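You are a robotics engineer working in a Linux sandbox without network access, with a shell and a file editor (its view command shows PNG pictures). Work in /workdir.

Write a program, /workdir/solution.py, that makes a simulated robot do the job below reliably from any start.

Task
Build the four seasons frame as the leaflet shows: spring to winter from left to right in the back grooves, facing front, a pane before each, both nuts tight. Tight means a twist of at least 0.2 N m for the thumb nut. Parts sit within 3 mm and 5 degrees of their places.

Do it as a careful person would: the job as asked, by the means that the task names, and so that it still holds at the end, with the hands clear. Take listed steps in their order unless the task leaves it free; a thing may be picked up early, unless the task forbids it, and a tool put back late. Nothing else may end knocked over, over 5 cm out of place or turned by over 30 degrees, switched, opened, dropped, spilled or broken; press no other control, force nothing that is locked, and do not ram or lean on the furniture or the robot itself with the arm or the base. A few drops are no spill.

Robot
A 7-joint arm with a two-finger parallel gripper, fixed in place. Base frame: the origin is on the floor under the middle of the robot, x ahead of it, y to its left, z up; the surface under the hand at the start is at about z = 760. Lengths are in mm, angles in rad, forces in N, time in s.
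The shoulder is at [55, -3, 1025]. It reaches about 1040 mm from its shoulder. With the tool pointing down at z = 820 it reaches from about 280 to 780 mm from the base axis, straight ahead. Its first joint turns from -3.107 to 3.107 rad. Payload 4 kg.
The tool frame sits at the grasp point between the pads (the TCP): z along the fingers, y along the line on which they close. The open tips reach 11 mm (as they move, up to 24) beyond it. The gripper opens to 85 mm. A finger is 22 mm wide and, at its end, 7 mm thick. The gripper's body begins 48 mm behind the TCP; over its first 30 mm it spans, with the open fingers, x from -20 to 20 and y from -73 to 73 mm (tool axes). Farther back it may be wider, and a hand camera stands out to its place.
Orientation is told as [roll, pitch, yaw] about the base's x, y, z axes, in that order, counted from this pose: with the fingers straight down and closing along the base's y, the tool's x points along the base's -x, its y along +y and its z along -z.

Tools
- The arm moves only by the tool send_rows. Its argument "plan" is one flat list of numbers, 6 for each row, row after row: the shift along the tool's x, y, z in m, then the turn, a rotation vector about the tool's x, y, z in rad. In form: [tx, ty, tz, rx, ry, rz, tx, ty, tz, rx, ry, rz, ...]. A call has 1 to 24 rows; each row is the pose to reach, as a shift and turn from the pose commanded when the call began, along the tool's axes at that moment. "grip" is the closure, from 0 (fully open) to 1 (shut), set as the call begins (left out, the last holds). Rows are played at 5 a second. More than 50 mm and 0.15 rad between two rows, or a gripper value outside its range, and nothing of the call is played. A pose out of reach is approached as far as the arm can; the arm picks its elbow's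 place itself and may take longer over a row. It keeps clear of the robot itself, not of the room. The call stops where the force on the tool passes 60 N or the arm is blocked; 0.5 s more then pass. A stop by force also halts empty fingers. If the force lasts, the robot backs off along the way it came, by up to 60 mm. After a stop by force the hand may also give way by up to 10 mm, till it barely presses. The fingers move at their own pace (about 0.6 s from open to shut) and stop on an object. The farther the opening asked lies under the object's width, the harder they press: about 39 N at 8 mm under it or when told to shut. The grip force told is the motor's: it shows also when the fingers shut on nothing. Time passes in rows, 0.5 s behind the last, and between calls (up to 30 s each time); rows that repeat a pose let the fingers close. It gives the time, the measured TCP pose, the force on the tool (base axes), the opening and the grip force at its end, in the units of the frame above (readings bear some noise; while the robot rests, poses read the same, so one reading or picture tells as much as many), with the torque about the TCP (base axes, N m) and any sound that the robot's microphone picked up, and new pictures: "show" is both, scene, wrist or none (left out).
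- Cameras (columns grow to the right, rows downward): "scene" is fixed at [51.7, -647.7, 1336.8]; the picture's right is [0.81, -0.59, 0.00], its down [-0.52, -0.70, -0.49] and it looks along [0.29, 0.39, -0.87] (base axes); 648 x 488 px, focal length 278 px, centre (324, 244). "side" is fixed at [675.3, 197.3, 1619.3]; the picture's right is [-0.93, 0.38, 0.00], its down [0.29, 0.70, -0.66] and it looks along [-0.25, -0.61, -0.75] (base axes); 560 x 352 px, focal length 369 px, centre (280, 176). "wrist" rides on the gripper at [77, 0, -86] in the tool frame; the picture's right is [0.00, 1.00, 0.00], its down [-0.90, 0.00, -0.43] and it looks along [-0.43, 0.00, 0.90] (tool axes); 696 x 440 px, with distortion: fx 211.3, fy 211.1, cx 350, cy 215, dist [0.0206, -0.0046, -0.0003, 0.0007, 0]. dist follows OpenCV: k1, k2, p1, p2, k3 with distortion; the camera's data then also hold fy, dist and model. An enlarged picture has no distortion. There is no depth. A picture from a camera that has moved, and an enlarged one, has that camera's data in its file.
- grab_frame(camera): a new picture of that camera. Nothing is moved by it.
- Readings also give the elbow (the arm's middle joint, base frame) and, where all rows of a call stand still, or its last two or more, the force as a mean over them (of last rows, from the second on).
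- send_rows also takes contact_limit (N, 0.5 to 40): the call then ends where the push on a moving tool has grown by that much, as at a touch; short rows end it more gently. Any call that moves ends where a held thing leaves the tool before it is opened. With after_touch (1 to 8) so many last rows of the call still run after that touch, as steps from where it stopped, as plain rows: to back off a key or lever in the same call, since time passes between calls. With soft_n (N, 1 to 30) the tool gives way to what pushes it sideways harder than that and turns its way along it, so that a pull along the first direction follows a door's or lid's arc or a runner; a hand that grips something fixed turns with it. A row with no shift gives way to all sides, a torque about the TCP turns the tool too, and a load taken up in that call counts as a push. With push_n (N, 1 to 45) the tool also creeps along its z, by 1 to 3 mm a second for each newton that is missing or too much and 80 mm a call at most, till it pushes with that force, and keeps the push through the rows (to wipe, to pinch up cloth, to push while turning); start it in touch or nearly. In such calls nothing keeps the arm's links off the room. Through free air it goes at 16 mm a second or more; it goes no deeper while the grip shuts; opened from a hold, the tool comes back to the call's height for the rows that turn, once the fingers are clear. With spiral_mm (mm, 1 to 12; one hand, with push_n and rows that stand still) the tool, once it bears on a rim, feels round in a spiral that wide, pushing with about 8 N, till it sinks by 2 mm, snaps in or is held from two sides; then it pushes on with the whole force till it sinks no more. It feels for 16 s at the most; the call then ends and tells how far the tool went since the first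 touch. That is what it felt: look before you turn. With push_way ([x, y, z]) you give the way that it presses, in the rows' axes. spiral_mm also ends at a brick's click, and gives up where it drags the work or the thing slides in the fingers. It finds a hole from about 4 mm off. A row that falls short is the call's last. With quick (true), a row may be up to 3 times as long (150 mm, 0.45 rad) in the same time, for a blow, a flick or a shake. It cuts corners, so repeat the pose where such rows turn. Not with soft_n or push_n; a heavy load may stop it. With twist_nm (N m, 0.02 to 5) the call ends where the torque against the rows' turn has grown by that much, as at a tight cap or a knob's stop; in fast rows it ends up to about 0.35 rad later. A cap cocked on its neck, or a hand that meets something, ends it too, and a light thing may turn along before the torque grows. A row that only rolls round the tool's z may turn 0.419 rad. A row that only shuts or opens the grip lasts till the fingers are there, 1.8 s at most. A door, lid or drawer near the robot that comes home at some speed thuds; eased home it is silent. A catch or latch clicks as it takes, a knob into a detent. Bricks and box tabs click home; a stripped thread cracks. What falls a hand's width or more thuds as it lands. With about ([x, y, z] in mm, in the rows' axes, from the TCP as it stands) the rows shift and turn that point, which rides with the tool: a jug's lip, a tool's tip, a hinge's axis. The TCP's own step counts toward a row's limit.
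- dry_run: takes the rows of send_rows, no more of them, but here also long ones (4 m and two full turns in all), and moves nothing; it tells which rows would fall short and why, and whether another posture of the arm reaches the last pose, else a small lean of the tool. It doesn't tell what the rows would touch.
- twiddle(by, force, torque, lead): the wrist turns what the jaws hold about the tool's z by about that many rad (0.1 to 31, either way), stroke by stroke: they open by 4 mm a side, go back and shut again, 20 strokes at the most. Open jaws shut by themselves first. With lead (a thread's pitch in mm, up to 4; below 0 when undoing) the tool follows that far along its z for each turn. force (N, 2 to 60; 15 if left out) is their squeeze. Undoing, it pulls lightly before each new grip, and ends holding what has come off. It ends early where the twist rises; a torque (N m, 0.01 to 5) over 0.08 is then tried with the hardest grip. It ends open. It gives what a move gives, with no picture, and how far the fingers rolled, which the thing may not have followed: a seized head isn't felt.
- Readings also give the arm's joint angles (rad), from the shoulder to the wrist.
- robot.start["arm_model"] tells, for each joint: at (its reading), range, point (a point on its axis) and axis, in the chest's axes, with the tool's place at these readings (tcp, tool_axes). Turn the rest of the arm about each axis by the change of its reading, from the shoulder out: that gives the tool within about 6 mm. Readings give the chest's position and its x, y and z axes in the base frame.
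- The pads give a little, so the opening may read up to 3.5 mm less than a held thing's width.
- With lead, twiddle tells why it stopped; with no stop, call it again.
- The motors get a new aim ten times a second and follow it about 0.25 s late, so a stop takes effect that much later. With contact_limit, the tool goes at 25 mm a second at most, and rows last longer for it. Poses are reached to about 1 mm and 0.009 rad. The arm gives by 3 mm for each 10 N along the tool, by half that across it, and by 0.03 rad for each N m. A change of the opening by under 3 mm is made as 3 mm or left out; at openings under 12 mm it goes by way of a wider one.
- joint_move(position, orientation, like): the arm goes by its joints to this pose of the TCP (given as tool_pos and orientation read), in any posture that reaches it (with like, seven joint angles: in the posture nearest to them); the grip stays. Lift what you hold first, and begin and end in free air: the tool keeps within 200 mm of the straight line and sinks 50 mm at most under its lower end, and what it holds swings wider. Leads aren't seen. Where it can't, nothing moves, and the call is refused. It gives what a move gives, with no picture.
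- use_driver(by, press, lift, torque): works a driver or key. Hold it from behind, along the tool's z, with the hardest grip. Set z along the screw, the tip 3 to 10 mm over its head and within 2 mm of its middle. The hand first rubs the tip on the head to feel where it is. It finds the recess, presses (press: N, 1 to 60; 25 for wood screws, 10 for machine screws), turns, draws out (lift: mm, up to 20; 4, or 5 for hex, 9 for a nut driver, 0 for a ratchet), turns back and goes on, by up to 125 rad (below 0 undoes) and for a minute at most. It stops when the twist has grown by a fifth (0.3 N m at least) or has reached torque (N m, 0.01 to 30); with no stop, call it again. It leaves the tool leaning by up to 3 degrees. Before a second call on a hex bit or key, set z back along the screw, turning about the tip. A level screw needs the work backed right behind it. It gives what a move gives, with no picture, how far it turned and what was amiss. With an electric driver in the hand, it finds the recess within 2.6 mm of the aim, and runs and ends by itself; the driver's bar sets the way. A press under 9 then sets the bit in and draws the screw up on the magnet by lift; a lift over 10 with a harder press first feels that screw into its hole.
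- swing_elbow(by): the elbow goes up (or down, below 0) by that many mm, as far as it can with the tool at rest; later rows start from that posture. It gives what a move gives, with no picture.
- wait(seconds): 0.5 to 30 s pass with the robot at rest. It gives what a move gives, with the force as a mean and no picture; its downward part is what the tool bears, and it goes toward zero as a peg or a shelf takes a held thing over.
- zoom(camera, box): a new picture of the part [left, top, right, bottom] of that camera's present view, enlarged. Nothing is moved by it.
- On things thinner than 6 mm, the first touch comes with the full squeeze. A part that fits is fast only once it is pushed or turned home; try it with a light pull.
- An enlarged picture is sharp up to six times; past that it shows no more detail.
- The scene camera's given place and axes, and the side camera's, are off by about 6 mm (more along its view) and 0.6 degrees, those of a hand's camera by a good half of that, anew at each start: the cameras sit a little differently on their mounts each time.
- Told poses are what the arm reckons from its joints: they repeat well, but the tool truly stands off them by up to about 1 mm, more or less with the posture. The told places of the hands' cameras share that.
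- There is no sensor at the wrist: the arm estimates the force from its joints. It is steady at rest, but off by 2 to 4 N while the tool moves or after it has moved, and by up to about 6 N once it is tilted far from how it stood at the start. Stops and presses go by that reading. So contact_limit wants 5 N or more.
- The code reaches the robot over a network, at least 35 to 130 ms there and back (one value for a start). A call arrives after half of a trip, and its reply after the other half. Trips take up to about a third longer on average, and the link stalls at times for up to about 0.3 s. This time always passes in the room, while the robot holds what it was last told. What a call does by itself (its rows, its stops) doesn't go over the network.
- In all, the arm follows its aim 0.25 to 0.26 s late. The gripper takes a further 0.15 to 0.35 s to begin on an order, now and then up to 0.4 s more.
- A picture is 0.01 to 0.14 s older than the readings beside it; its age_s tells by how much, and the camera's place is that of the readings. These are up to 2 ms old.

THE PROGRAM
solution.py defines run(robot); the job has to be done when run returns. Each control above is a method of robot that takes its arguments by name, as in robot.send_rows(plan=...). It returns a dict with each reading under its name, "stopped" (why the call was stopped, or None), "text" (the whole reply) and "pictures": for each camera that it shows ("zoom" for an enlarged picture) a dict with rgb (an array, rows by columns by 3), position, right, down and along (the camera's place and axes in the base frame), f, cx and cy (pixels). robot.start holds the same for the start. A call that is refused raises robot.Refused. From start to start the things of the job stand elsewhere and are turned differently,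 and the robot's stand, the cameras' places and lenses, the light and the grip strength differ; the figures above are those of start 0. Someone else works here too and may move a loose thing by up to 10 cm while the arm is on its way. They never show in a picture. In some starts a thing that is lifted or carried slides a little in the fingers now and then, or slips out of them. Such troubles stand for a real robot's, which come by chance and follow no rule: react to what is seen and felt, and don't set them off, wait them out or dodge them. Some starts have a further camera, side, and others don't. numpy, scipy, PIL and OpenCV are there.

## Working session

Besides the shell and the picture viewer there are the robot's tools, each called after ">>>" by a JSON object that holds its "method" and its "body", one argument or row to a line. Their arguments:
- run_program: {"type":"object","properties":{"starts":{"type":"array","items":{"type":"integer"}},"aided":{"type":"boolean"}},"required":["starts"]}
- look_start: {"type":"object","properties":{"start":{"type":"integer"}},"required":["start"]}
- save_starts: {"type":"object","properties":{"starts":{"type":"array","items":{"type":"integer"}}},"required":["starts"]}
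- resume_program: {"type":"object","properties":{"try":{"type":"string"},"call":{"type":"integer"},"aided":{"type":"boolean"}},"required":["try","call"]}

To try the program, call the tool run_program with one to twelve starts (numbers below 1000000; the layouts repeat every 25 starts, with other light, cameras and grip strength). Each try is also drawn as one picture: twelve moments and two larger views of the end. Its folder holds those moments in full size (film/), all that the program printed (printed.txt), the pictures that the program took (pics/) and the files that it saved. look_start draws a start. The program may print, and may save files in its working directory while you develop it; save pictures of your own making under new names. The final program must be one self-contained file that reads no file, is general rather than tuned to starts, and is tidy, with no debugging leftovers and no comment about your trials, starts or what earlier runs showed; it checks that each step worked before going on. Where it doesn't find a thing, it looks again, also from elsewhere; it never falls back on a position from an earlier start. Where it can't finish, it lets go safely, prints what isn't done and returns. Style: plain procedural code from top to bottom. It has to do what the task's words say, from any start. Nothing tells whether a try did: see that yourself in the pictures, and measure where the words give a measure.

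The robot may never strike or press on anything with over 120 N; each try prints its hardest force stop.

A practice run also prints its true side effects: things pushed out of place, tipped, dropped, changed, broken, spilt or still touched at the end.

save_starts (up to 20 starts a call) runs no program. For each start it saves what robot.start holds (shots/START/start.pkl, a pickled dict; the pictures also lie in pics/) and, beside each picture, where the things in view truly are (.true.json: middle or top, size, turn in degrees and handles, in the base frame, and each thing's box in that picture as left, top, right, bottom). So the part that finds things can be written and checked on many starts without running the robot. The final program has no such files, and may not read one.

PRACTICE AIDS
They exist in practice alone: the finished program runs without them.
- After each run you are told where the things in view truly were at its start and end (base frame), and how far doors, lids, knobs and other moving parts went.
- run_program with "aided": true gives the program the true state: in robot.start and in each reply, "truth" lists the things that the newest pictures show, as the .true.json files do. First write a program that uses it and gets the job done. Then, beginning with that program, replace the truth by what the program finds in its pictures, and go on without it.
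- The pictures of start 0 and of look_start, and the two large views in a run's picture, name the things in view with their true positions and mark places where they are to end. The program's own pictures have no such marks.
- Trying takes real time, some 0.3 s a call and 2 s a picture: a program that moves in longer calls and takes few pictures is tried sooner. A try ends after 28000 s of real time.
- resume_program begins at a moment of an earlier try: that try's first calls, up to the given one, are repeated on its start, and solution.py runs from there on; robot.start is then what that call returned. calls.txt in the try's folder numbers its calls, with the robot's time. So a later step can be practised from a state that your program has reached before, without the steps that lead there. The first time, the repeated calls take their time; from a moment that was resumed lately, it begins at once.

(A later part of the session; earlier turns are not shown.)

```bash
cd /workdir && cat dev/p4_take.py
```

```text
# ---------------------------------------------------------------- gripping, carrying and setting down

def grasp_costs(job, tools, width, boxes, reach=EASY_REACH):
    """How awkward it is to close or open the fingers on a width at each tool pose; infinite if it can't be done."""
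    tools = np.asarray(tools)
    costs = np.full(len(tools), np.inf)
    able = np.flatnonzero(workable(job, tools, reach) & workable(job, raised(tools, 20), reach)
                          & workable(job, within_reach(job, raised(tools, 130))))
    able = able[hand_gaps(tools[able], width, boxes).min(1) > -1.6]
    tools = tools[able]
    backs = [tools @ pose((0, 0, -back)) for back in np.linspace(3, APPROACH, 4)]
    gaps = np.min([hand_gaps(way, width + PLAY, boxes) for way in backs + [raised(backs[-1], 40)]]
                  + [hand_gaps(raised(tools, height), width, boxes) for height in (20, 55)], axis=0)
    behind_work = carried(inv(job["base"]) @ tools, hand_balls(width)[:, :3])[..., 1].max(1) - 170
    cost = (0.2 * np.sum(np.maximum(4 - gaps, 0) ** 2, axis=1) + 0.3 * np.maximum(behind_work, 0)
            + 8 * np.arccos(np.clip(-tools[:, 2, 2], -1, 1)) ** 2)
    costs[able] = np.where(gaps.min(1) > 0.5, cost, np.inf)
    return costs


def grasps_from_above(point, azimuth):
    """Tool poses with the shut fingertips at a point, the most upright first."""
    return [tool_pose(point, azimuth, pitch) @ pose((0, 0, -fingertip(0)))
            for pitch in np.radians(sorted(range(-32, 33, 2), key=abs))]


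def usual_grasp(job, part, frame):
    """The tool pose on a standing part from which it can go straight into the frame, or None."""
    if lean(frame) > 0.15:
        return None
    point, width = USUAL_GRIPS[part["name"]]
    azimuth = heading(frame) + np.pi * (abs(wrap(heading(frame) - bearing(frame))) > 2.5)
    for lift, reach in product((0, 4.5), (EASY_REACH, FULL_REACH)):
        tools = [raised(t, lift + 6 * abs(t[2, 0])) for t in grasps_from_above(apply(frame, point), azimuth)]
        for tool, cost in zip(tools, grasp_costs(job, tools, width, known_boxes(job), reach)):
            if np.isfinite(cost):
                return tool
    return None


def take(job, part, frame, grasp, width):
    """Comes down from above, grips a part that lies at frame, and lifts it a little."""
    part["tried"].append(grasp)
    travel(job, within_reach(job, grasp @ pose((0, 0, -APPROACH))), grip=closure(width + PLAY))
    follow(job, [grasp, grasp], 10, contact_limit=15)
    if np.linalg.norm(difference(grasp, job["tool"])[:3]) > 3.5 or abs(set_opening(job, 0) - width) > 2.2:
        raise Setback("the fingers did not get round a %s" % part["name"])
    held = inv(job["tool"]) @ frame
    trace(job, 'gripped', held)
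    across = held[:3, np.argmax(np.abs(held[1, :3]))]
    pads = pose((0, 0, fingertip(width) - 10))
    held = pads @ pose(axes=rot(np.cross(across * np.sign(across[1]), (0, 1, 0)))) @ inv(pads) @ held
    held[1, 3] -= apply(held, part["model"]["bulk"].mean(1))[1]
    job.update({"held": held, "hold width": job["width"]})
    part["tried"].clear()
    follow(job, [raised(job["aim"], 20)], 8)


def view_held(job, part):
    return in_hand(job, look(job, corners(part["model"], job["tool"] @ job["held"]), 15))


def measure_held(job, part, rest, slack):
    """Finds how a part sits in the fingers: its height by a touch with the part at rest, its lean from two pictures.

    slack tells how far, in mm, the part may have moved sideways between the fingers.
    """
    hover = raised(rest, 22) @ inv(job["held"])
    travel(job, hover)
    views = [view_held(job, part)]
    glide(job, [raised(hover, -8)], 10)
    if not touch(job, 26):
        raise Setback("a %s is not in the fingers as it was" % part["name"])
    frame = job["tool"] @ job["held"]
    debug('touch', round(rest[2, 3] - frame[2, 3], 2))
    job["held"] = inv(job["tool"]) @ raised(frame, rest[2, 3] - frame[2, 3])
    glide(job, [raised(rest, 14) @ inv(job["held"])], 10)
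    views.append(view_held(job, part))
    across, upward = np.abs(job["held"][1, :3]), np.abs(rest[2, :3])
    spread = np.r_[0.4 * across + 0.15 * upward + slack * np.maximum(1 - across - upward, 0),
                   0.006 + 0.014 * slack * across]
    job["held"] = fit(views, part["model"], job["held"], spread)["frame"]
    debug('truth', truth_in(job, part, job['tool'] @ job["held"]))
    return job["held"]


def sight_under_hand(job, part, name, points):
    """Measures the base or a board anew around some of its points, past the part in the fingers."""
    view = look(job, apply(job[name], points), 5)
    if not sight_assembly(job, name, [view], (1, 1, 0.3, 0.001, 0.001, 0.002),
                          placed_boxes(part["model"], job["tool"] @ job["held"])):
        raise gone(job, name)
    return job[name]


def height_over(job, held, frame):
    return (inv(frame) @ job["tool"] @ held)[2, 3]


def enter_corner_first(job, held, mouth, corner, play, tilt, press):
    """Dips a leading corner into an opening, slides it against the opening's side and sets the part upright.

    Tells whether the part has entered.
    """
    corner, tilt = np.array(corner, float), np.array(tilt)
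    side = np.sign(corner)

    def tool_for(outward, depth, share):
        axes = rot(share * tilt)
        spot = corner + side * outward - (0, 0, depth)
        return mouth @ pose(spot - axes @ corner, axes) @ inv(held)

    glide(job, [tool_for(play - 1.8, -9, 1)], 20)
    align(job, tool_for(play - 1.8, -3, 1), apply(held, corner))
    trace(job, 'aligned', inv(mouth) @ job["tool"] @ held @ pose(corner))
    follow(job, [tool_for(play - 1.8, press, 1)], 2)
    trace(job, 'dipped', inv(mouth) @ job["tool"] @ held @ pose(corner))
    follow(job, [tool_for(play + 2.2, press, 1)], 1)
    trace(job, 'slid', inv(mouth) @ job["tool"] @ held @ pose(corner))
    follow(job, [tool_for(play + 1.5, press + 0.5, 0.5), tool_for(play + 0.5, press + 1.5, 0.2),
                 tool_for(0, press + 3, 0)], 4)
    trace(job, 'upright', inv(mouth) @ job["tool"] @ held @ pose(corner))
    return height_over(job, held, mouth) < -press - 0.5


def free_table(job):
    """The middle of the free strip of table in front of the base."""
    return job["base"] @ pose((0, -100, -BASE_HEIGHT))


def spare_holder(job):
    """The holder that the first picture came from."""
    return job["plate board"] @ job["parts"][3]["place"]


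def resting_places(job, part, frame):
    """Poses in which a part can be set down, each with a cost for the work that then remains.

    Those that would leave it much as it is at frame are left out.
    """
    shape, name, strip = part["model"], part["name"], free_table(job)
    middle, sizes = shape["bulk"].mean(1), np.ptp(shape["bulk"], axis=1)
    on_strip = np.all(np.abs(apply(inv(strip) @ frame, middle)[:2]) < (90, 15))

    def lying(axes):
        return [(80, strip @ pose((0, 0, np.abs(axes[2]) @ sizes / 2), axes) @ pose(-middle) @ twin)
                for twin in shape["twins"]]

    if name == "rail":
        rests = [(0, job["post board"] @ part["place"] @ twin) for twin in shape["twins"]]
        return rests if on_strip else rests + lying(rot((np.pi / 2, 0, 0)))
    rests = lying(rot((0, np.pi / 2, 0)) @ rot_z(np.pi / 2))
    if name == "post":
        rests += lying(rot((0, np.pi / 2, 0)))
        rests += [(0, strip @ pose((x, 15, 0), rot_z(k * np.pi / 6))) for x in (-80, 0, 80) for k in range(12)]
    else:
        places = [(25, strip @ pose((x, 0, 0), rot_z(np.radians(turn))))
                  for x in (-50, 0, 50) for turn in (60, 75, 90, 105, 120)]
        if frame[2, 2] > -0.9:
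            places.append((0, spare_holder(job)))
        rests += [(cost + 130 * (name == "picture" and twin[2, 2] < 0), place @ twin)
                  for cost, place in places for twin in shape["twins"]]
    return [(cost, rest) for cost, rest in rests if cost < 80 or not on_strip or rest[:3, 2] @ frame[:3, 2] < 0.95]


def best_rests(job, part, frame, grips, width):
    """For each grip (a tool pose in the part's frame), the cost of the best resting place, and that place."""
    extras, rests = (np.array(column) for column in zip(*resting_places(job, part, frame)))
    tools = np.concatenate([rest @ grips for rest in rests])
    costs = grasp_costs(job, tools, width, known_boxes(job)).reshape(len(rests), -1) + extras[:, None]
    return costs.min(0), rests[costs.argmin(0)]


def plan_regrasp(job, part, frame):
    """The best way to take a part as it lies and to set it down more handily: (grasp, width, rest), or None."""
    shape = part["model"]
    best_cost, best = np.inf, None
    for axis, width, points, least in shape["grips"]:
        grips, costs = [], []
        for side, angle, point, depth in product((1, -1), np.radians(range(0, 360, 15)), points, (0, 1.2, 5, 11)):
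            across = side * np.eye(3)[axis]
            along = rot(angle * across) @ np.eye(3)[axis - 1]
            grips.append(pose(point + (least + depth - fingertip(width)) * along,
                              np.c_[np.cross(across, along), across, along]))
            costs.append(-0.5 * depth)
        grips = np.array(grips)
        costs = np.where(hand_gaps(grips, width, shape["boxes"]).min(1) > -0.6, costs, np.inf)
        costs += grasp_costs(job, frame @ grips, width, known_boxes(job))
        for tool in part["tried"]:
            costs += 50 * np.exp(-np.linalg.norm(carried(frame @ grips, HAND_MARKS) - apply(tool, HAND_MARKS),
                                                 axis=2).max(1) / 15)
        able = np.argsort(costs)[:min(np.isfinite(costs).sum(), 120)]
        if len(able):
            more, rests = best_rests(job, part, frame, grips[able], width)
            index = np.argmin(costs[able] + more)
            debug('plan', width, len(able), round(costs[able[index]], 1), round(more[index], 1))
            if costs[able[index]] + more[index] < best_cost:
                best_cost, best = costs[able[index]] + more[index], (frame @ grips[able[index]], width, rests[index])
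    return best


def slot_into_holder(job, part, rest):
    place = job["parts"][3]["place"]
    for side in (1, -1, 1):
        beside = pose(-22 * job["plate board"][:3, 1]) @ rest
        held = measure_held(job, part, beside, 1.5) @ inv(rest) @ spare_holder(job)
        board = sight_under_hand(job, part, "plate board", around(place[:3, 3], 75))
        mouth = raised(board @ place, HOLDER_HEIGHT)
        glide(job, [raised(job["aim"], HOLDER_HEIGHT - 4)])
        away = 1 if held[2, 1] >= 0 else -1
        if enter_corner_first(job, held, mouth, (side * PLATE_WIDTH / 2, away * 1.5, 0), 0.6,
                              (-0.3 * away, 0.1 * side, 0), 2.5):
            follow(job, [raised(job["aim"], 3 - HOLDER_HEIGHT)], 2, contact_limit=8)
            trace(job, 'home', inv(mouth) @ job["tool"] @ held)
            if height_over(job, held, mouth) < -9:
                return
    raise Setback("a %s did not go into a holder" % part["name"])


def lower(job, rest, height):
    """Lowers the held part from a height over rest until it bears on something, and takes the weight off again."""
    glide(job, [raised(rest, height) @ inv(job["held"])], 15)
    if touch(job, height + 6):
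        follow(job, [raised(job["aim"], job["tool"][2, 3] - job["aim"][2, 3] + 0.3)] * 2)
    trace(job, 'down', inv(rest) @ job["tool"] @ job["held"])


def draw_back(job):
    """Draws the open hand back along its fingers, and up."""
    back = job["aim"] @ pose((0, 0, -APPROACH))
    follow(job, [back], 15)
    follow(job, [clear_above(job, back)])


def set_down(job, part, rest):
    """Carries the held part to a resting place, lets go of it there and draws the hand back."""
    if np.linalg.norm((rest - spare_holder(job))[:2, 3]) < 1:
        slot_into_holder(job, part, rest)
    else:
        measure_held(job, part, rest, 1.5)
        lower(job, rest, 4)
    release(job, job["width"] + PLAY)
    part["set down"] = True
    draw_back(job)


def drag_moves(job, part, frame):
    """The level moves that are open to a part, those that bring it to the freest table first."""
    shape, boxes = part["model"], known_boxes(job)
    points, thin = apply(frame, bulk_points(shape)), frame[:3, np.argmin(np.ptp(shape["bulk"], axis=1))]
    moves = []
    for angle, length in product(np.arange(12) * np.pi / 6, (30, 60, 100)):
        way = rot_z(heading(job["base"]) + angle)[:, 0]
        swept = points + np.linspace(0, length, 8)[:, None, None] * way
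        gaps = box_gaps(swept, boxes).min(1)
        if gaps.min() > min(gaps[0], 0) - 1:
            ends = swept[-1] * (1, 1, 0) + (0, 0, TABLE_Z)
            room = sum(min(box_gaps(ends + (0, 0, height), boxes[1:]).min(), enough)
                       for height, enough in ((3, 15), (14, 25), (75, 60)))
            astray = max(abs(apply(inv(job["base"]), ends.mean(0))[1] - 10) - 112, 0)
            topples = 30 * abs(thin @ way) + 10 * (part["name"] == "picture") * (thin @ way)
            repeats = sum(max(way @ earlier, 0) ** 4 for earlier in part["dragged"])
            moves.append((room + topples - 0.1 * length - 3 * astray - 10 * repeats, length * way))
    return [move for _, move in sorted(moves, key=lambda m: -m[0])]


def plan_drag(job, part, frame):
    """Where the shut fingers can press on a part, and the level move that they can then make."""
    middle, half = part["model"]["bulk"].mean(1), np.ptp(part["model"]["bulk"], axis=1) / 2
    up = np.argmax(np.abs(frame[2, :3]))
    offsets = [np.insert(pair, up, np.sign(frame[2, up])) * half for pair in product((0, -0.7, 0.7), repeat=2)]
    choices = list(product(offsets, np.radians(range(-150, 151, 30)), (0, -0.3, 0.3, 0.6)))
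    tools = np.array([tool_pose(apply(frame, middle + offset), bearing(frame) + turn, pitch)
                      @ pose((11 * np.sign(pitch), 0, -fingertip(0))) for offset, turn, pitch in choices])
    awkward = np.array([0.1 * np.linalg.norm(offset) + 0.2 * abs(turn) + 8 * abs(pitch) for offset, turn, pitch in choices])
    for move in drag_moves(job, part, frame):
        ways = [pose(share * move) @ tools for share in (0, 0.3, 0.6, 1)] + [raised(tools, 40)]
        room = np.min([hand_gaps(way, 0, known_boxes(job)).min(1) for way in ways], axis=0)
        able = np.all([workable(job, way) for way in ways], axis=0) & (room > 1.5)
        if able.any():
            return tools[np.argmin(np.where(able, awkward - np.minimum(room, 6), np.inf))], move
    raise Setback("a %s lies where the hand can't get at it" % part["name"])


def drag(job, part, frame):
    """Presses the shut fingers on a part that can't be gripped as it is, and slides or topples it."""
    tool, move = plan_drag(job, part, frame)
    debug('drag', (inv(job['base']) @ tool)[:3, 2:].T.round(1).tolist(), (job['base'][:3, :3].T @ move).round())
    part["dragged"].append(move / np.linalg.norm(move))
    part["tried"].clear()
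    travel(job, raised(tool, 12), grip=1.0)
    if touch(job, 22):
        trace(job, 'pressed', inv(tool) @ job["tool"])
        follow(job, [pose(move) @ job["aim"]], 4, contact_limit=20)
        trace(job, 'dragged', inv(tool) @ job["tool"])
        part["last seen"] = pose(move) @ frame


def make_handy(job, part, frame):
    """Brings a part that has fallen or is hard to reach a step nearer to its usual grip."""
    plan = plan_regrasp(job, part, frame) if len(part["tried"]) < 4 else None
    if plan is None:
        drag(job, part, frame)
        return
    grasp, width, rest = plan
    debug('regrasp', width, 'tool z', (inv(job['base']) @ grasp)[:3, 2].round(2), 'rest', (inv(job['base']) @ rest)[:3, 2:].T.round(1).tolist(), (inv(job['base']) @ rest @ inv(frame) @ grasp)[:3, 2].round(2))
    take(job, part, frame, grasp, width)
    set_down(job, part, rest)


def lay_nut_flat(job, spots):
    """Sets the held nut down on a part of the post board that is free of these spots."""
    held = job["held"]
    places = [apply(job["post board"], (-5, y, NUT_HEIGHT + 1.5)) for y in (-50, -10, 30)]
    place = max(places, key=lambda p: min([np.linalg.norm((p - s)[:2]) for s in spots] + [70]))
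    slant = np.arctan2(held[0, 2], -held[2, 2])
    tool = tool_pose((0, 0, 0), np.arctan2(place[1], place[0]) + 1.2 * (slant > 0.4), np.clip(slant, -0.3, 0.8))
    tool[:3, 3] = place - apply(tool @ held, (0, 0, 0))
    travel(job, raised(tool, 18))
    follow(job, [tool, tool], 3, contact_limit=8)
    release(job, 40)
    draw_back(job)


def put_away(job, part, plainly):
    """Sets down the held part: in a handy place if there is one, else as it hangs onto the free table."""
    if part["name"] == "nut":
        lay_nut_flat(job, [])
        return
    frame = job["tool"] @ job["held"]
    costs, rests = best_rests(job, part, frame, inv(job["held"])[None], job["hold width"])
    if np.isfinite(costs[0]) and not plainly:
        set_down(job, part, rests[0])
        return
    points = np.r_[corners(part["model"], frame), apply(job["tool"], hand_balls(job["width"])[:6, :3])]
    rest = pose(free_table(job)[:3, 3] - (*points[:, :2].mean(0), points[:, 2].min())) @ frame
    travel(job, within_reach(job, raised(rest, 40) @ inv(job["held"])))
    lower(job, rest, 18)
    release(job, job["width"] + PLAY)
    draw_back(job)


def let_go(job):
    """After a setback: sets down what the fingers still hold and brings the hand clear."""
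    for attempt in range(4):
        try:
            job["aim"] = job["tool"]
            if job["held"] is not None:
                put_away(job, job["part"], attempt > 0)
            else:
                set_opening(job, job["width"] + PLAY)
                draw_back(job)
            return
        except (Setback, job["robot"].Refused) as trouble:
            print("Setback while letting go:", trouble)
```

```bash
cd /workdir && cat dev/p5_job.py; cat dev/ed.py dev/build.sh dev/drops.py dev/noscrew.py
```

```text
# ---------------------------------------------------------------- fitting the parts into the frame

def sight_base(job, part, x):
    return sight_under_hand(job, part, "base", [(x + dx, y, z) for dx in (-70, 70) for y in (-34, 34) for z in (0, 60)])


def insert_post(job, part):
    x = part["seat"][0, 3]
    sy = 1 if x >= 0 else -1
    for sx in (1, -1, 1, -1):
        held = measure_held(job, part, job["base"] @ pose((x, 21, 0)) @ QUARTER_TURN, 2.5)
        mouth = sight_base(job, part, x) @ pose((x, 0, 0)) @ QUARTER_TURN
        if enter_corner_first(job, held, mouth, (8 * sx, 3 * sy, 0), 0.35, (-0.21 * sy, 0.09 * sx, 0), 2.6):
            follow(job, [raised(job["aim"], -TENON)], 2, contact_limit=12)
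            trace(job, 'home', inv(mouth) @ job["tool"] @ held)
            if height_over(job, held, mouth) < 1.5 - TENON:
                release(job, 28)
                glide(job, [raised(job["tool"], 70)])
                return
    raise Setback("a post did not go into its mortise")


def insert_plate(job, part):
    """Slides a picture or a pane down its grooves, as far as the fingers have room, and lets go."""
    x, y = part["seat"][:2, 3]
    inward = -np.sign(x)
    for side, slack in ((-inward, 0.6), (inward, 0.6), (-inward, 2.5), (inward, 2.5)):
        held = measure_held(job, part, job["base"] @ pose((x + inward * PITCH / 2, 0, POST_TOP)), slack)
        base = sight_base(job, part, x)
        mouth = base @ pose((x, y, POST_TOP))
        if enter_corner_first(job, held, mouth, (side * PLATE_WIDTH / 2, 0, 0), 0.7, (0, side * 0.14, 0), 4.0):
            tools = [raised(job["tool"], -depth) for depth in np.arange(height_over(job, held, base) + 3)]
            gaps = hand_gaps(tools, 14, placed_boxes(assembly(job, "base"), base)).min(1)
            sink = np.sum(np.minimum.accumulate(gaps) > 2.5)
            start = job["tool"][2, 3]
            follow(job, [raised(job["aim"], -sink)], 5, contact_limit=10)
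            trace(job, 'home', inv(base @ part["seat"]) @ job["tool"] @ held)
            if start - job["tool"][2, 3] > sink - 5:
                release(job, 16)
                glide(job, [raised(job["tool"], 50), camera_pose(job, apply(base, (x + 30, -90, 250)), heading(base))])
                return
    raise Setback("a %s did not go into its grooves" % part["name"])


def lay_rail(job, part):
    for _ in range(4):
        hover = raised(job["base"], STUD_TOP + 16) @ inv(job["held"])
        travel(job, hover)
        view = look(job, apply(job["tool"] @ job["held"], [(x, y, 10) for x in (50, 142) for y in (-20, 20)]))
        held = job["held"] = fit([in_hand(job, view)], RAIL, job["held"], (3, 0.4, 2, 0.006, 0.02, 0.008))["frame"]
        debug('truth', truth_in(job, part, job['tool'] @ held))
        base = sight_base(job, part, 75)
        align(job, raised(base, STUD_TOP + 3) @ inv(held), held[:3, 3])
        trace(job, 'aligned', inv(base) @ job["tool"] @ held)
        follow(job, [raised(job["aim"], POST_TOP - STUD_TOP - 6)], 1.5, contact_limit=8)
        trace(job, 'home', inv(base) @ job["tool"] @ held)
        if height_over(job, held, base) < POST_TOP + 5:
            release(job, 46)
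            glide(job, [raised(job["tool"], 50), camera_pose(job, apply(base, (30, -90, 330)), heading(base))])
            return
    raise Setback("the rail did not go onto the studs")


def at_seat(job, part, frame):
    """Whether a part with this pose is in its seat."""
    twins = part["model"]["twins"][:{"picture": 1, "post": 2}.get(part["name"], 4)]
    misses = [difference(job["base"] @ part["seat"], frame @ twin) for twin in twins]
    return any(np.abs(miss[:3]).max() < 2.4 and np.abs(miss[3:]).max() < 0.06 for miss in misses)


def looks_seated(job, part):
    """Looks at a part's seat from where the hand is, and tells whether the part is in it."""
    frame = job["base"] @ part["seat"]
    view = look(job, corners(part["model"], frame))
    boxes = known_boxes(job, part)
    found = fit([view], part["model"], frame, (1, 1, 0.6 if part["name"] == "rail" else 3, 0.01, 0.01, 0.01), boxes)
    debug('seated', difference(frame, found["frame"]).round(3), truth_in(job, part, frame), likeness(part, [view], frame, boxes) if part["name"] == "picture" else '')
    if part["name"] == "picture" and likeness(part, [view], frame, boxes) < 0.5:
        return False
    return found["quality"] > 0.35 and at_seat(job, part, found["frame"])


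def fit_part(job, part):
    """One attempt at a post, picture, pane or the rail, wherever it is. Tells whether it is now in its seat."""
    if part["seat"] is None:
        read_seasons(job)
    frame = sight_stored(job, part) if part["state"] == "stored" else find_loose(job, part)
    if at_seat(job, part, frame):
        return True
    if part["name"] != "picture" and abs(wrap(heading(frame) - bearing(frame))) > 2.5:
        frame = frame @ part["model"]["twins"][1]
    grasp = usual_grasp(job, part, frame) if len(part["tried"]) < 2 else None
    if grasp is None:
        make_handy(job, part, frame)
        return False
    take(job, part, frame, grasp, USUAL_GRIPS[part["name"]][1])
    if part["name"] == "post":
        insert_post(job, part)
    elif part["name"] == "rail":
        lay_rail(job, part)
    else:
        insert_plate(job, part)
    return looks_seated(job, part)


# ---------------------------------------------------------------- the thumb nuts

def nut_grasp(job, nut, spots):
    """The tool pose from above on a nut's wheel that leaves the hand the most room."""
    boxes = known_boxes(job) + [box for spot in spots for box in placed_boxes(NUT, pose(spot + (0, 0, 8)))]
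    point = apply(nut, (0, 0, -WHEEL_HEIGHT / 2)) + (0, 0, WHEEL_HEIGHT / 2 - NUT_GRIP)
    if lean(nut) > 0.3:
        point[2] = max(point[2], TABLE_Z + BOARD_HEIGHT + 0.5)
        turns = [np.clip(wrap(np.arctan2(nut[1, 2], nut[0, 2]) - bearing(nut)), -2.85, 2.85)]
    else:
        turns = np.radians(sorted(range(-160, 161, 10), key=abs))
    tools = np.concatenate([grasps_from_above(point, bearing(nut) + turn) for turn in turns])
    room = np.minimum(hand_gaps(raised(tools, 1), 2 * NUT_RADIUS + PLAY, boxes).min(1), 5)
    score = np.round(room - 10 * np.abs(tools[:, 2, 0])) - 100 * ~workable(job, raised(tools, 10))
    return tools[np.argmax(score)]


def take_nut(job):
    """Grips a loose nut squarely by its wheel."""
    opening = 2 * NUT_RADIUS + PLAY
    for _ in range(5):
        nut, spots = find_nut(job)
        grasp = nut_grasp(job, nut, spots)
        back = within_reach(job, grasp @ pose((0, 0, -30)))
        travel(job, back, grip=closure(opening))
        view = look(job, around(nut_middle(nut), 25))
        if fit([view], NUT, nut, (1, 1, 0.5, 0.01, 0.01, 0))["quality"] < 0.3:
            continue
        if (not follow(job, [grasp @ pose((0, 0, -12)), grasp, grasp], 10, contact_limit=10)
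                or abs(set_opening(job, 0) - 2 * NUT_RADIUS) > 2.5):
            raise Setback("the fingers did not get round a thumb nut")
        held = inv(job["tool"]) @ nut
        trace(job, 'gripped', held)
        job.update({"held": held, "hold width": 2 * NUT_RADIUS - 2})
        glide(job, [raised(job["aim"], 15)], 10)
        if -held[2, 2] > np.cos(0.05):
            job["held"] = pose((held[0, 3], 0, held[2, 3]), np.diag([1.0, -1, -1]))
            return
        lay_nut_flat(job, spots)
    raise Setback("a thumb nut could not be gripped")


def stud_top(job, part):
    return job["base"] @ pose((part["seat"][0, 3], 0, STUD_TOP))


def set_nut_on_stud(job, part):
    for _ in range(5):
        hover = raised(stud_top(job, part), NUT_HEIGHT + 32) @ inv(job["held"])
        travel(job, hover)
        view = look(job, around(apply(job["tool"] @ job["held"], (0, 0, 0)), 20))
        held = job["held"] = fit([in_hand(job, view)], NUT, job["held"], (2, 0.5, 1.2, 0.01, 0.05, 0))["frame"]
        sight_base(job, part, part["seat"][0, 3] - 20)
        stud = stud_top(job, part)
        align(job, raised(stud, NUT_HEIGHT + 4) @ inv(held), held[:3, 3])
        trace(job, 'aligned', inv(stud) @ job['tool'] @ held)
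        touch(job, 14)
        trace(job, 'touched', inv(stud) @ job['tool'] @ held)
        if height_over(job, held, stud) > NUT_HEIGHT - 2:
            follow(job, [job["aim"]] * 2, push_n=8, spiral_mm=2.5)
            job["aim"] = job["tool"]
            trace(job, 'felt', inv(stud) @ job['tool'] @ held)
        if height_over(job, held, stud) < NUT_HEIGHT - 2:
            job["held"] = None
            return
    raise Setback("a thumb nut did not go onto its stud")


def twiddle(job, angle, torque, **options):
    """Turns the nut between the fingers down its thread. Tells whether the twist rose before the angle was done."""
    reply = note(job, job["robot"].twiddle(by=angle, lead=THREAD_PITCH, torque=torque, **options))
    job["aim"] = job["tool"]
    return "twist" in str(reply["stopped"])


def over_stud(job, part, height):
    """The tool pose that grips a nut whose top is this high above its stud's top."""
    stud = stud_top(job, part)
    return tool_pose(apply(stud, (0, 0, height + fingertip(2 * NUT_RADIUS) - NUT_GRIP)), heading(stud))


def nut_height(job, part):
    """Looks at a stud from above. Tells how far its nut's top lies over its own, or None if it has no nut."""
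    stud = stud_top(job, part)
    travel(job, over_stud(job, part, NUT_HEIGHT + 22), grip=closure(44))
    found = fit([look(job, around(stud[:3, 3], 28))], NUT, raised(stud, 7), (0.5, 0.5, 4, 0.005, 0.005, 0))
    debug('nut height', found["frame"][2, 3] - stud[2, 3])
    return found["frame"][2, 3] - stud[2, 3] if found["quality"] > 0.35 else None


def screw_down(job, part, stopped):
    """Turns the nut on a stud down until it bears on the rail, then tightens it. Tells whether that worked."""
    for _ in range(8):
        height = nut_height(job, part)
        if height is None:
            return False
        glide(job, [over_stud(job, part, height + 8)], 15, grip=closure(36))
        align(job, over_stud(job, part, height), (0, 0, fingertip(2 * NUT_RADIUS)))
        if stopped and height < NUT_TOP - STUD_TOP + 2.2:
            debug('before', truth_nut(job, stud_top(job, part)))
            twiddle(job, 1.0, FINAL_TORQUE, force=60)
            debug('after', truth_nut(job, stud_top(job, part)))
            glide(job, [raised(job["aim"], 50)], grip=closure(44))
            return True
        stopped = twiddle(job, 31.0, RUN_DOWN_TORQUE)
    return False


def fit_nut(job, part):
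    """One attempt at a thumb nut. Tells whether it is now tight."""
    if part["state"] == "stored" or nut_height(job, part) is None:
        take_nut(job)
        part["state"] = "loose"
        set_nut_on_stud(job, part)
        twiddle(job, 6.0, RUN_DOWN_TORQUE)
    return screw_down(job, part, False)


# ---------------------------------------------------------------- the whole job

def find_work(job):
    """Finds the base and the boards, and calibrates the hand's camera on the base."""
    for _ in range(3):
        try:
            job["missing"] = list(ASSEMBLIES)
            survey(job)
            if job["base"][:2, 1] @ job["base"][:2, 3] < 0:
                job["base"] = turned_round(job["base"])
            calibrate(job)
            debug('calib', difference(np.eye(4), job["correction"]).round(4), job["base"][:3, 3], np.degrees(heading(job["base"])))
            return
        except Setback as trouble:
            print("Setback:", trouble)
    raise Setback("the kit was not found")


def install(job, part):
    """Works at one part until it is in its place, starting afresh from what is seen after each setback."""
    job["part"] = part
    for _ in range(14):
        try:
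            if job["missing"]:
                survey(job)
            if fit_nut(job, part) if part["name"] == "nut" else fit_part(job, part):
                part["state"] = "built"
                checkpoint(job)
                return
        except (Setback, job["robot"].Refused) as trouble:
            print("Setback:", trouble)
            let_go(job)
        checkpoint(job)
    raise Setback("a %s could not be fitted" % part["name"])


def build(job):
    """Fits all parts in order, then tightens the first nut once more, since the second has drawn the rail down."""
    for part in job["parts"]:
        if part["state"] != "built":
            install(job, part)
    job["parts"][-2]["state"] = "loose"
    install(job, job["parts"][-2])


def run(robot):
    start = robot.start
    job = {"robot": robot, "parts": kit_parts(), "held": None, "correction": np.eye(4),
           "lens": start["pictures"]["wrist"],
           "shoulder": np.add(start["arm_model"]["point"][1], start["chest position"])}
    note(job, start)
    job["aim"] = job["tool"]
    job["mount"] = inv(job["tool"]) @ picture_frame(job["lens"])
    try:
        find_work(job)
        checkpoint(job)
        build(job)
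        print("The frame is built and both nuts are tight.")
    except (Setback, robot.Refused) as trouble:
        print("Stopped:", trouble)
        let_go(job)
        print("Not done:", ", ".join(p["name"] for p in job["parts"] if p["state"] != "built"))
def edit(p,f):
    p='/workdir/dev/'+p+'.py'; s=open(p).read(); t=f(s); open(p,'w').write(t)
def sub(s,a,b):
    assert a in s, a[:60]
    return s.replace(a,b)
def cut(s,a,b,new):
    i=s.index(a); j=s.index(b,i) if b else len(s); return s[:i]+new+s[j:]
#!/bin/bash
cd /workdir
cat dev/p0_head.py dev/p1_vision.py dev/p1b_search.py dev/p2_motion.py dev/p3_find.py dev/p4_take.py dev/p5_job.py > solution.py
if [ "$1" != final ]; then cat dev/dbg.py dev/hook.py $1 >> solution.py; fi
python3 -c "import ast;ast.parse(open('/workdir/solution.py').read())"


# practice only: opens the fingers once on the way with some parts, to exercise the recovery
_travel = travel; _D = {}
def travel(job, goal, **options):
    if job['held'] is not None:
        if not _D:
            rng = _D['rng'] = np.random.default_rng(int(abs(job['correction'][0, 3]) * 1e6) % 100000)
            _D['which'] = [int(rng.choice(c)) for c, p in (((0, 1, 2), .35), ((3, 4, 5, 6), .6), ((7, 8, 9, 10), .5), ((11,), .25), ((12, 13), .3)) if rng.random() < p]
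        index = [p is job['part'] for p in job['parts']].index(True)
        if index in _D['which'] and not job['part'].get('dropped'):
            job['part']['dropped'] = True
            a, b = clear_above(job, job['aim']), clear_above(job, goal)
            share = float(np.clip(_D['rng'].uniform(-0.1, 1.2), 0, 1))
            glide(job, [a, shifted(a, difference(a, b) * share)])
            print('! drop', index, job['part']['name'], '%.1f' % share)
            set_opening(job, job['width'] + 14); set_opening(job, 0)
    return _travel(job, goal, **options)
_fit_part = fit_part
def fit_part(job, part):
    part['n'] = part.get('n', 0) + 1
    if part['n'] > 8 or job['reply']['time'] > 1500: raise SystemExit('gave up on a ' + part['name'])
    return _fit_part(job, part)
def build(job):
    try:
        for part in job["parts"]:
            if part["state"] != "built":
                install(job, part)
    except SystemExit as e:
        raise Setback(str(e))


def twiddle(job, angle, torque, **options):
    set_opening(job, 40)
def screw_down(job, part, stopped):
    glide(job, [raised(job["aim"], 50)], grip=closure(44))
    return True
```

```bash
cd /workdir && cat dev/t8.py dev/t6.py dev/t7.py dev/off.py; sed -n 1,40p dev/t2.py; cat dev/dbg.py dev/hook.py dev/resume.py
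```

```text
exec(open('/workdir/dev/dd.py').read())
import re
def debug(*a): pass
long=np.linalg.norm(POST['edges'][:,1]-POST['edges'][:,0],axis=1)>50
ENDS=dict(POST,edges=POST['edges'][~long])
ims=[]
for d in sorted(glob.glob('/workdir/runs/02[12]_*')):
    L=open(d+'/log.txt').read().split('\n'); last=None
    for l in L:
        m=re.match(r'\s+fit(\d+) ',l)
        if m: last=int(m[1])
        if l.startswith('  # found post'):
            r=load(d.split('/')[-1],last); f=r['frame']; t=time.time()
            flip=pose((0,0,51))@np.diag([1,-1,-1,1.])@pose((0,0,-51))
            R=[fit(r['views'],ENDS,g,(.3,.3,8,.003,.003,.01),r['others']) for g in (f,f@flip)]
            print(d[-12:],last,'lean %.0f'%np.degrees(lean(f)),l[29:].strip()[-30:],[(round(x['quality'],2),x['count'],round(difference(g,x['frame'])[2],1)) for x,g in zip(R,(f,f@flip))],flush=True)
exec(open('/workdir/dev/t2.py').read())
# canonical lying parts on the strip: is there an upright plan?
for s in map(int,sys.argv[1].split(',')):
    job=layout(s)
    for idx in (0,2,3,6,10):
        for i,p in enumerate(job['parts']):
            if p['seat'] is None: p['seat']=pose((BAYS[i-3],GROOVE_Y,0))
            p['state']='built' if i<idx else 'loose' if i==idx else 'stored'
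        p=job['parts'][idx]
        if str(idx) not in sys.argv[2].split(','): continue
        rests=[r for c,r in resting_places(job,p,np.eye(4)) if c==80]
        for r in rests:
            t=time.time()
            plan=plan_regrasp(job,p,r)
            B=inv(job['base'])
            print(s,p['name'],idx,'top',(B@r)[:3,2].round(),'y',(B@r)[:3,1].round(),desc(job,r,plan),'%.0fs'%(time.time()-t),flush=True)
exec(open('/workdir/dev/t2.py').read())
import re,os
def cases(run):
    for d in sorted(glob.glob('/workdir/runs/%s*'%run)):
        L=open(d+'/log.txt').read().split('\n'); last=None; pend=[]; seen=[]
        for l in L:
            m=re.match(r'\s+fit(\d+) ',l)
            if m: last=int(m[1])
            if l.startswith('  # found'): pend.append(last)
            m=re.match(r'== checkpoint call (\d+)',l)
            if m and pend:
                job=pickle.load(open(d+'/state_%s.pkl'%m[1],'rb'))
                f=pickle.load(open(d+'/fit%03d.pkl'%pend[-1],'rb'))['frame']; n=pend[-1]; pend=[]
                part=job['part']
                if part['name']=='nut': continue
                c=apply(f,part['model']['bulk'].mean(1))
                if any(np.linalg.norm(c-s)<4 for s in seen): continue
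                seen.append(c)
                for p,k in zip(job['parts'],kit_parts()): p.update(model=k['model'],tried=[],dragged=[])
                part['state']='loose'
                for nme,z in (('base',780),('post board',768),('plate board',768)): job[nme]=levelled(job[nme],z)
                job['held']=None
                yield d.split('start')[1],n,job,part,f
def story(job,part,f):
    out=[]; B=inv(job['base'])
    for step in range(6):
        if at_seat(job,part,f): return out+['SEAT']
        if part["name"] != "picture":
            f=max([f@t for t in part['model']['twins'][:2 if part['name']=='post' else 4]],key=lambda g:g[2,2])
        if usual_grasp(job,part,f) is not None: return out+['USUAL']
        plan=plan_regrasp(job,part,f)
        if plan is not None:
            out.append(desc(job,f,plan)); f=plan[2]; continue
        try: tool,move=plan_drag(job,part,f)
        except Setback: return out+['STUCK']
        part['dragged'].append(move/np.linalg.norm(move))
        out.append('DRAG(z%s %s)'%((B@tool)[:3,2].round(1),(B[:3,:3]@move)[:2].round()))
        f=pose(move)@f
    return out+['LOOP']
if __name__=='__main__':
  for tag,n,job,part,f in cases(sys.argv[1]):
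    t=time.time()
    f=resting(part['model'],f,known_boxes(job)); g=inv(job['base'])@f
    print(tag,n,part['name'],apply(g,part['model']['bulk'].mean(1)).round(),'z',g[:3,2].round(1),'y',g[:3,1].round(1),' '.join(story(job,part,f)),'%.0fs'%(time.time()-t),flush=True)
import sys,pickle,glob,time
sys.path.insert(0,'/workdir/dev')
src=''.join(open('/workdir/dev/'+f).read() for f in ('p0_head.py','p1_vision.py','p1b_search.py','p2_motion.py','p3_find.py','p4_take.py','p5_job.py','dbg.py'))
exec(src)
from mont import mont
np.set_printoptions(suppress=True,linewidth=200)
def debug(*a): print('  #',*a)
def load(run,n):
    d=pickle.load(open(glob.glob('/workdir/runs/%s*/fit%03d.pkl'%(run,n))[0],'rb'))
    vs=[]
    for v in d['views']:
        rgb=cv2.imdecode(v['png'],1)
        w=make_view(dict(rgb=rgb,f=v['f'],cx=v['centre'][0]+.5,cy=v['centre'][1]+.5),v['frame'],v['boxes']); vs.append(w)
    d['views']=vs
    return d
def load_pic(path):
    import json
    j=json.load(open(path[:-4]+'.json')); j['rgb']=cv2.imread(path)[...,::-1].copy()
    return make_view(j,picture_frame(j))
exec(open('/workdir/dev/dd.py').read())
import json
def debug(*a): pass
def layout(s):
    T=[t for f in glob.glob('/workdir/shots/%d/pics/*.true.json'%s) for t in json.load(open(f))['things']]
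    get=lambda n:[t for t in T if t['name']==n][0]
    fr=lambda t,z,d=0: pose((*t['centre'][:2],z),rot_z(np.radians(t['yaw']+d)))
    job={'parts':kit_parts(),'shoulder':np.array([55.8,-3.5,1024.7]),'held':None,'width':85.}
    B=json.load(open('/workdir/dev/bases.json'))
    job['base']=pose((*B[str(s)][:2],780),rot_z(np.radians(B[str(s)][2]))) if str(s) in B else fr(get('frame base'),780)
    job['post board']=fr(get('top rail'),768,-90)@pose((-55,0,0))
    job['plate board']=fr(get('summer picture'),768)
    P=np.unique([t['centre'] for t in T if t['name'].endswith('picture')],axis=0)
    job['plate board'][:2,3]=P[:,:2].mean(0); job['plate board']=job['plate board']@pose((-48,1,0))
    assert len(P)==4
    return job
def desc(job,f,plan):
    if plan is None: return 'NONE'
    g,w,r=plan; B=inv(job['base'])
    where='holder' if np.linalg.norm((r-spare_holder(job))[:2,3])<1 else str((B@r)[:2,3].round())
    return 'RE(w%d z%s -> %s up%.0f z%s)'%(w,(B@g)[:3,2].round(1),where,r[2,2],(B@r@inv(f)@g)[:3,2].round(1))
if __name__=='__main__' and 't2' in sys.argv[0]:
  job=layout(0)
  rng=np.random.default_rng(0)
  T=[tool_pose((rng.uniform(200,500),rng.uniform(-400,0),rng.uniform(780,950)),rng.uniform(-3,3),rng.uniform(-1,1)) for _ in range(200)]
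  T=within_reach(job,T); P=postures(job,T)
  print('ik err',max(np.abs(posture_pose(job,p)-t).max() for p,t in zip(P,T)))
  for s in range(25):
    try: job=layout(s)
    except Exception as e: print(s,'no layout',repr(e)); continue
    out=[]
    for i,p in enumerate(job['parts'][:12]):
        if p['seat'] is None: p['seat']=pose((BAYS[i-3],GROOVE_Y,0))
        p['state']='loose'; f=job[p['board']]@p['place']
        if p['name']=='rail': f=facing_out(f)
        g=usual_grasp(job,p,f)
        if g is None:
            out.append(desc(job,f,plan_regrasp(job,p,f)))
        else:
            d=np.linalg.norm(arm_span(job,[raised(g,20)]))
def draw(view, part, res, i=0, guess=None):
    im=view['rgb'].copy()
    if 'pieces' not in res: return im
    p=res['pieces']; m=p['view']==i
    uv=project(view,apply(res['frame'],p['points'][m])); n=p['normal'][m]; s=res['support'][m]/p['weight'][m]
    for u,nn,ss in zip(uv,n,s):
        t=np.array([nn[1],-nn[0]])*4
        cv2.line(im,tuple(np.rint((u-t)*16).astype(int)),tuple(np.rint((u+t)*16).astype(int)),(0,255,0) if ss>.3 else (255,0,0),1,cv2.LINE_AA,4)
    return im
def told(pic):
    A=np.array([pic['right'],pic['down'],pic['along']],float).T
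    return pose(pic['position'],Rotation.from_matrix(A).as_matrix())
def edge_resid(views,part,res):
    p=res['pieces']; out={}
    for k in range(len(p['edge'])):
        if res['support'][k]<.15: continue
        v=views[p['view'][k]]
        r=(res['matches'][k]-project(v,apply(res['frame'],p['points'][k])))@p['normal'][k]
        out.setdefault(p['edge'][k],[]).append((r,p['jacobian'][k,:3]))
    for e,l in sorted(out.items()):
        J=np.array([x[1] for x in l]); r=np.array([x[0] for x in l])
        d=np.linalg.solve(J.T@J+np.eye(3)*.5,J.T@r)
        print(part['edges'][e].round(1).tolist(),len(l),d.round(2))


# ---- development hooks
import pickle, sys, time, builtins
_log = open('log.txt', 'w', buffering=1)
def print(*a):
    if str(a[0]).startswith(('Setback', '!')): a = a + ('[%d]' % _C[0].n,)
    builtins.print(*a, file=_log)
    if str(a[0]).startswith(('SETBACK', 'Setback', 'Stopped', 'In doubt', '!', 'Not', 'The')): builtins.print(*a)
def truth_nut(job, stud):
    T = job['robot'].grab_frame(camera='wrist').get('truth') or []
    return [(t['centre'], t['yaw']) for t in T if t['name'] == 'thumb nut' and np.linalg.norm(np.array(t['centre']) - stud[:3, 3]) < 20]
np.set_printoptions(suppress=True, linewidth=200)
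_C = []; _fit = fit; _n = [0]; _LOG = []
def fit(views, part, guess, spread, others=()):
    r = _fit(views, part, guess, spread, others)
    _n[0] += 1
    who = sys._getframe(1).f_code.co_name
    if who in ('match_nut', '<genexpr>'):
        _n[0] -= 1
        return r
    return report(who, views, part, guess, spread, others, r)
_match_nut = match_nut
def match_nut(views, centre, slack):
    t = time.process_time()
    r = _match_nut(views, centre, slack)
    _n[0] += 1
    report('match_nut %.1fs %s' % (time.process_time() - t, r is not None), views, NUT, pose(centre), slack, (), _fit(views, NUT, pose(centre) if r is None else r, [.01]*3+[0]*3))
    return r
def report(who, views, part, guess, spread, others, r):
    print('  fit%03d %s q=%.2f n=%d' % (_n[0], who, r['quality'], r['count']), r['frame'][:3, 3].round(1), 'yaw %.1f lean %.1f' % (np.degrees(heading(r['frame'])), np.degrees(lean(r['frame']))), 'd', (difference(guess, r['frame'])*[1,1,1,57.3,57.3,57.3]).round(1))
    for i, v in enumerate(views):
        cv2.imwrite('fit%03d_%d.jpg' % (_n[0], i), draw(v, part, r, i)[..., ::-1], [cv2.IMWRITE_JPEG_QUALITY, 85])
    pickle.dump(dict(views=[dict({k: x for k, x in v.items() if k not in ('features', 'rgb')}, png=cv2.imencode('.png', v['rgb'])[1]) for v in views], part=part, guess=guess, spread=spread, others=others, frame=r['frame']), open('fit%03d.pkl' % _n[0], 'wb'))
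    return r
_note = note
def note(job, reply):
    job['reply'] = reply
    for line in reply['text'].split('\n'):
        if not line.startswith(('time', 'tool_pos', 'orient', 'ft_f', 'mean f', 'wrist_t', 'width', 'grasp_f', 'joint', 'elbow', 'chest')):
            print('  [%.0f s, call %d] %s' % (reply['time'], getattr(job['robot'], 'n', 0), line[:140]))
    return _note(job, reply)
def trace(job, tag, frame=None):
    print('  %s t=%.0f' % (tag, job['reply']['time']), '' if frame is None else (difference(np.eye(4), frame)*[1,1,1,57.3,57.3,57.3]).round(1), 'F', job['reply']['ft_force'], 'w', job['width'])
class Counted:
    def __init__(self, robot, n=0):
        _C[:] = [self]; self._r = robot; self.n = n; self.start = robot.start; self.Refused = robot.Refused; self.last = robot.start
    def __getattr__(self, name):
        f = getattr(self._r, name)
        def g(**k):
            self.last = f(**k)
            self.n += 1
            return self.last
        return g
def checkpoint(job):
    n = job['robot'].n
    lens = dict(job['lens'], rgb=job['lens']['rgb'].shape)
    pickle.dump(dict({k: v for k, v in job.items() if k not in ('robot', 'reply')}, lens=lens, n=n, fits=_n[0]), open('state_%d.pkl' % n, 'wb'))
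    print('== checkpoint call', n, 't', job['reply']['time'], ''.join(p['state'][0] for p in job['parts']))
def truth_in(job, part, frame):
    T = job['robot'].last.get('truth')
    if not T: return None
    T = T['things'] if isinstance(T, dict) else T
    c = apply(frame, part['model']['boxes'][-1][1].mean(1)); T = [t for t in T if 'board' not in t['name']] or T
    if part['name'] == 'post': c = apply(frame, (0, 0, 51))
    if part['name'] == 'nut': c = nut_middle(frame)
    t = min(T, key=lambda t: np.linalg.norm(np.array(t['centre']) - c))
    return t['name'], (frame[:3, :3].T @ (np.array(t['centre']) - c)).round(1), t['yaw'], t['tilt']
_run = run
def run(robot):
    if 'RESUME' in globals():
        import base64
        job = pickle.loads(base64.b64decode(RESUME))
        job['robot'] = Counted(robot, job['n']); _n[0] = job['fits']
        job['lens']['rgb'] = np.zeros(job['lens']['rgb'], np.uint8)
        job['reply'] = robot.start
        return guarded(globals().get('experiment', build), job, job['robot'])
    c = Counted(robot)
    return guarded(_run, c, c)
def guarded(f, arg, c):
    try:
        f(arg)
        print('ALL DONE')
    except Setback as e:
        import traceback
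        print('SETBACK at call', c.n, e, [fr.name for fr in traceback.extract_tb(e.__traceback__)])
        for cam in ('wrist', 'scene'):
            r = c.grab_frame(camera=cam)
def debug(*a):
    print('  #', *a)
import sys,glob,base64,subprocess,os
run=glob.glob('/workdir/runs/%s*'%sys.argv[1])[0]
subprocess.run(['bash','/workdir/dev/build.sh']+sys.argv[3:],check=True)
d=open(run+'/state_%s.pkl'%sys.argv[2],'rb').read()
open('/workdir/solution.py','a').write('\nRESUME = %r\n'%base64.b64encode(d))
print(os.path.basename(run),sys.argv[2])
```

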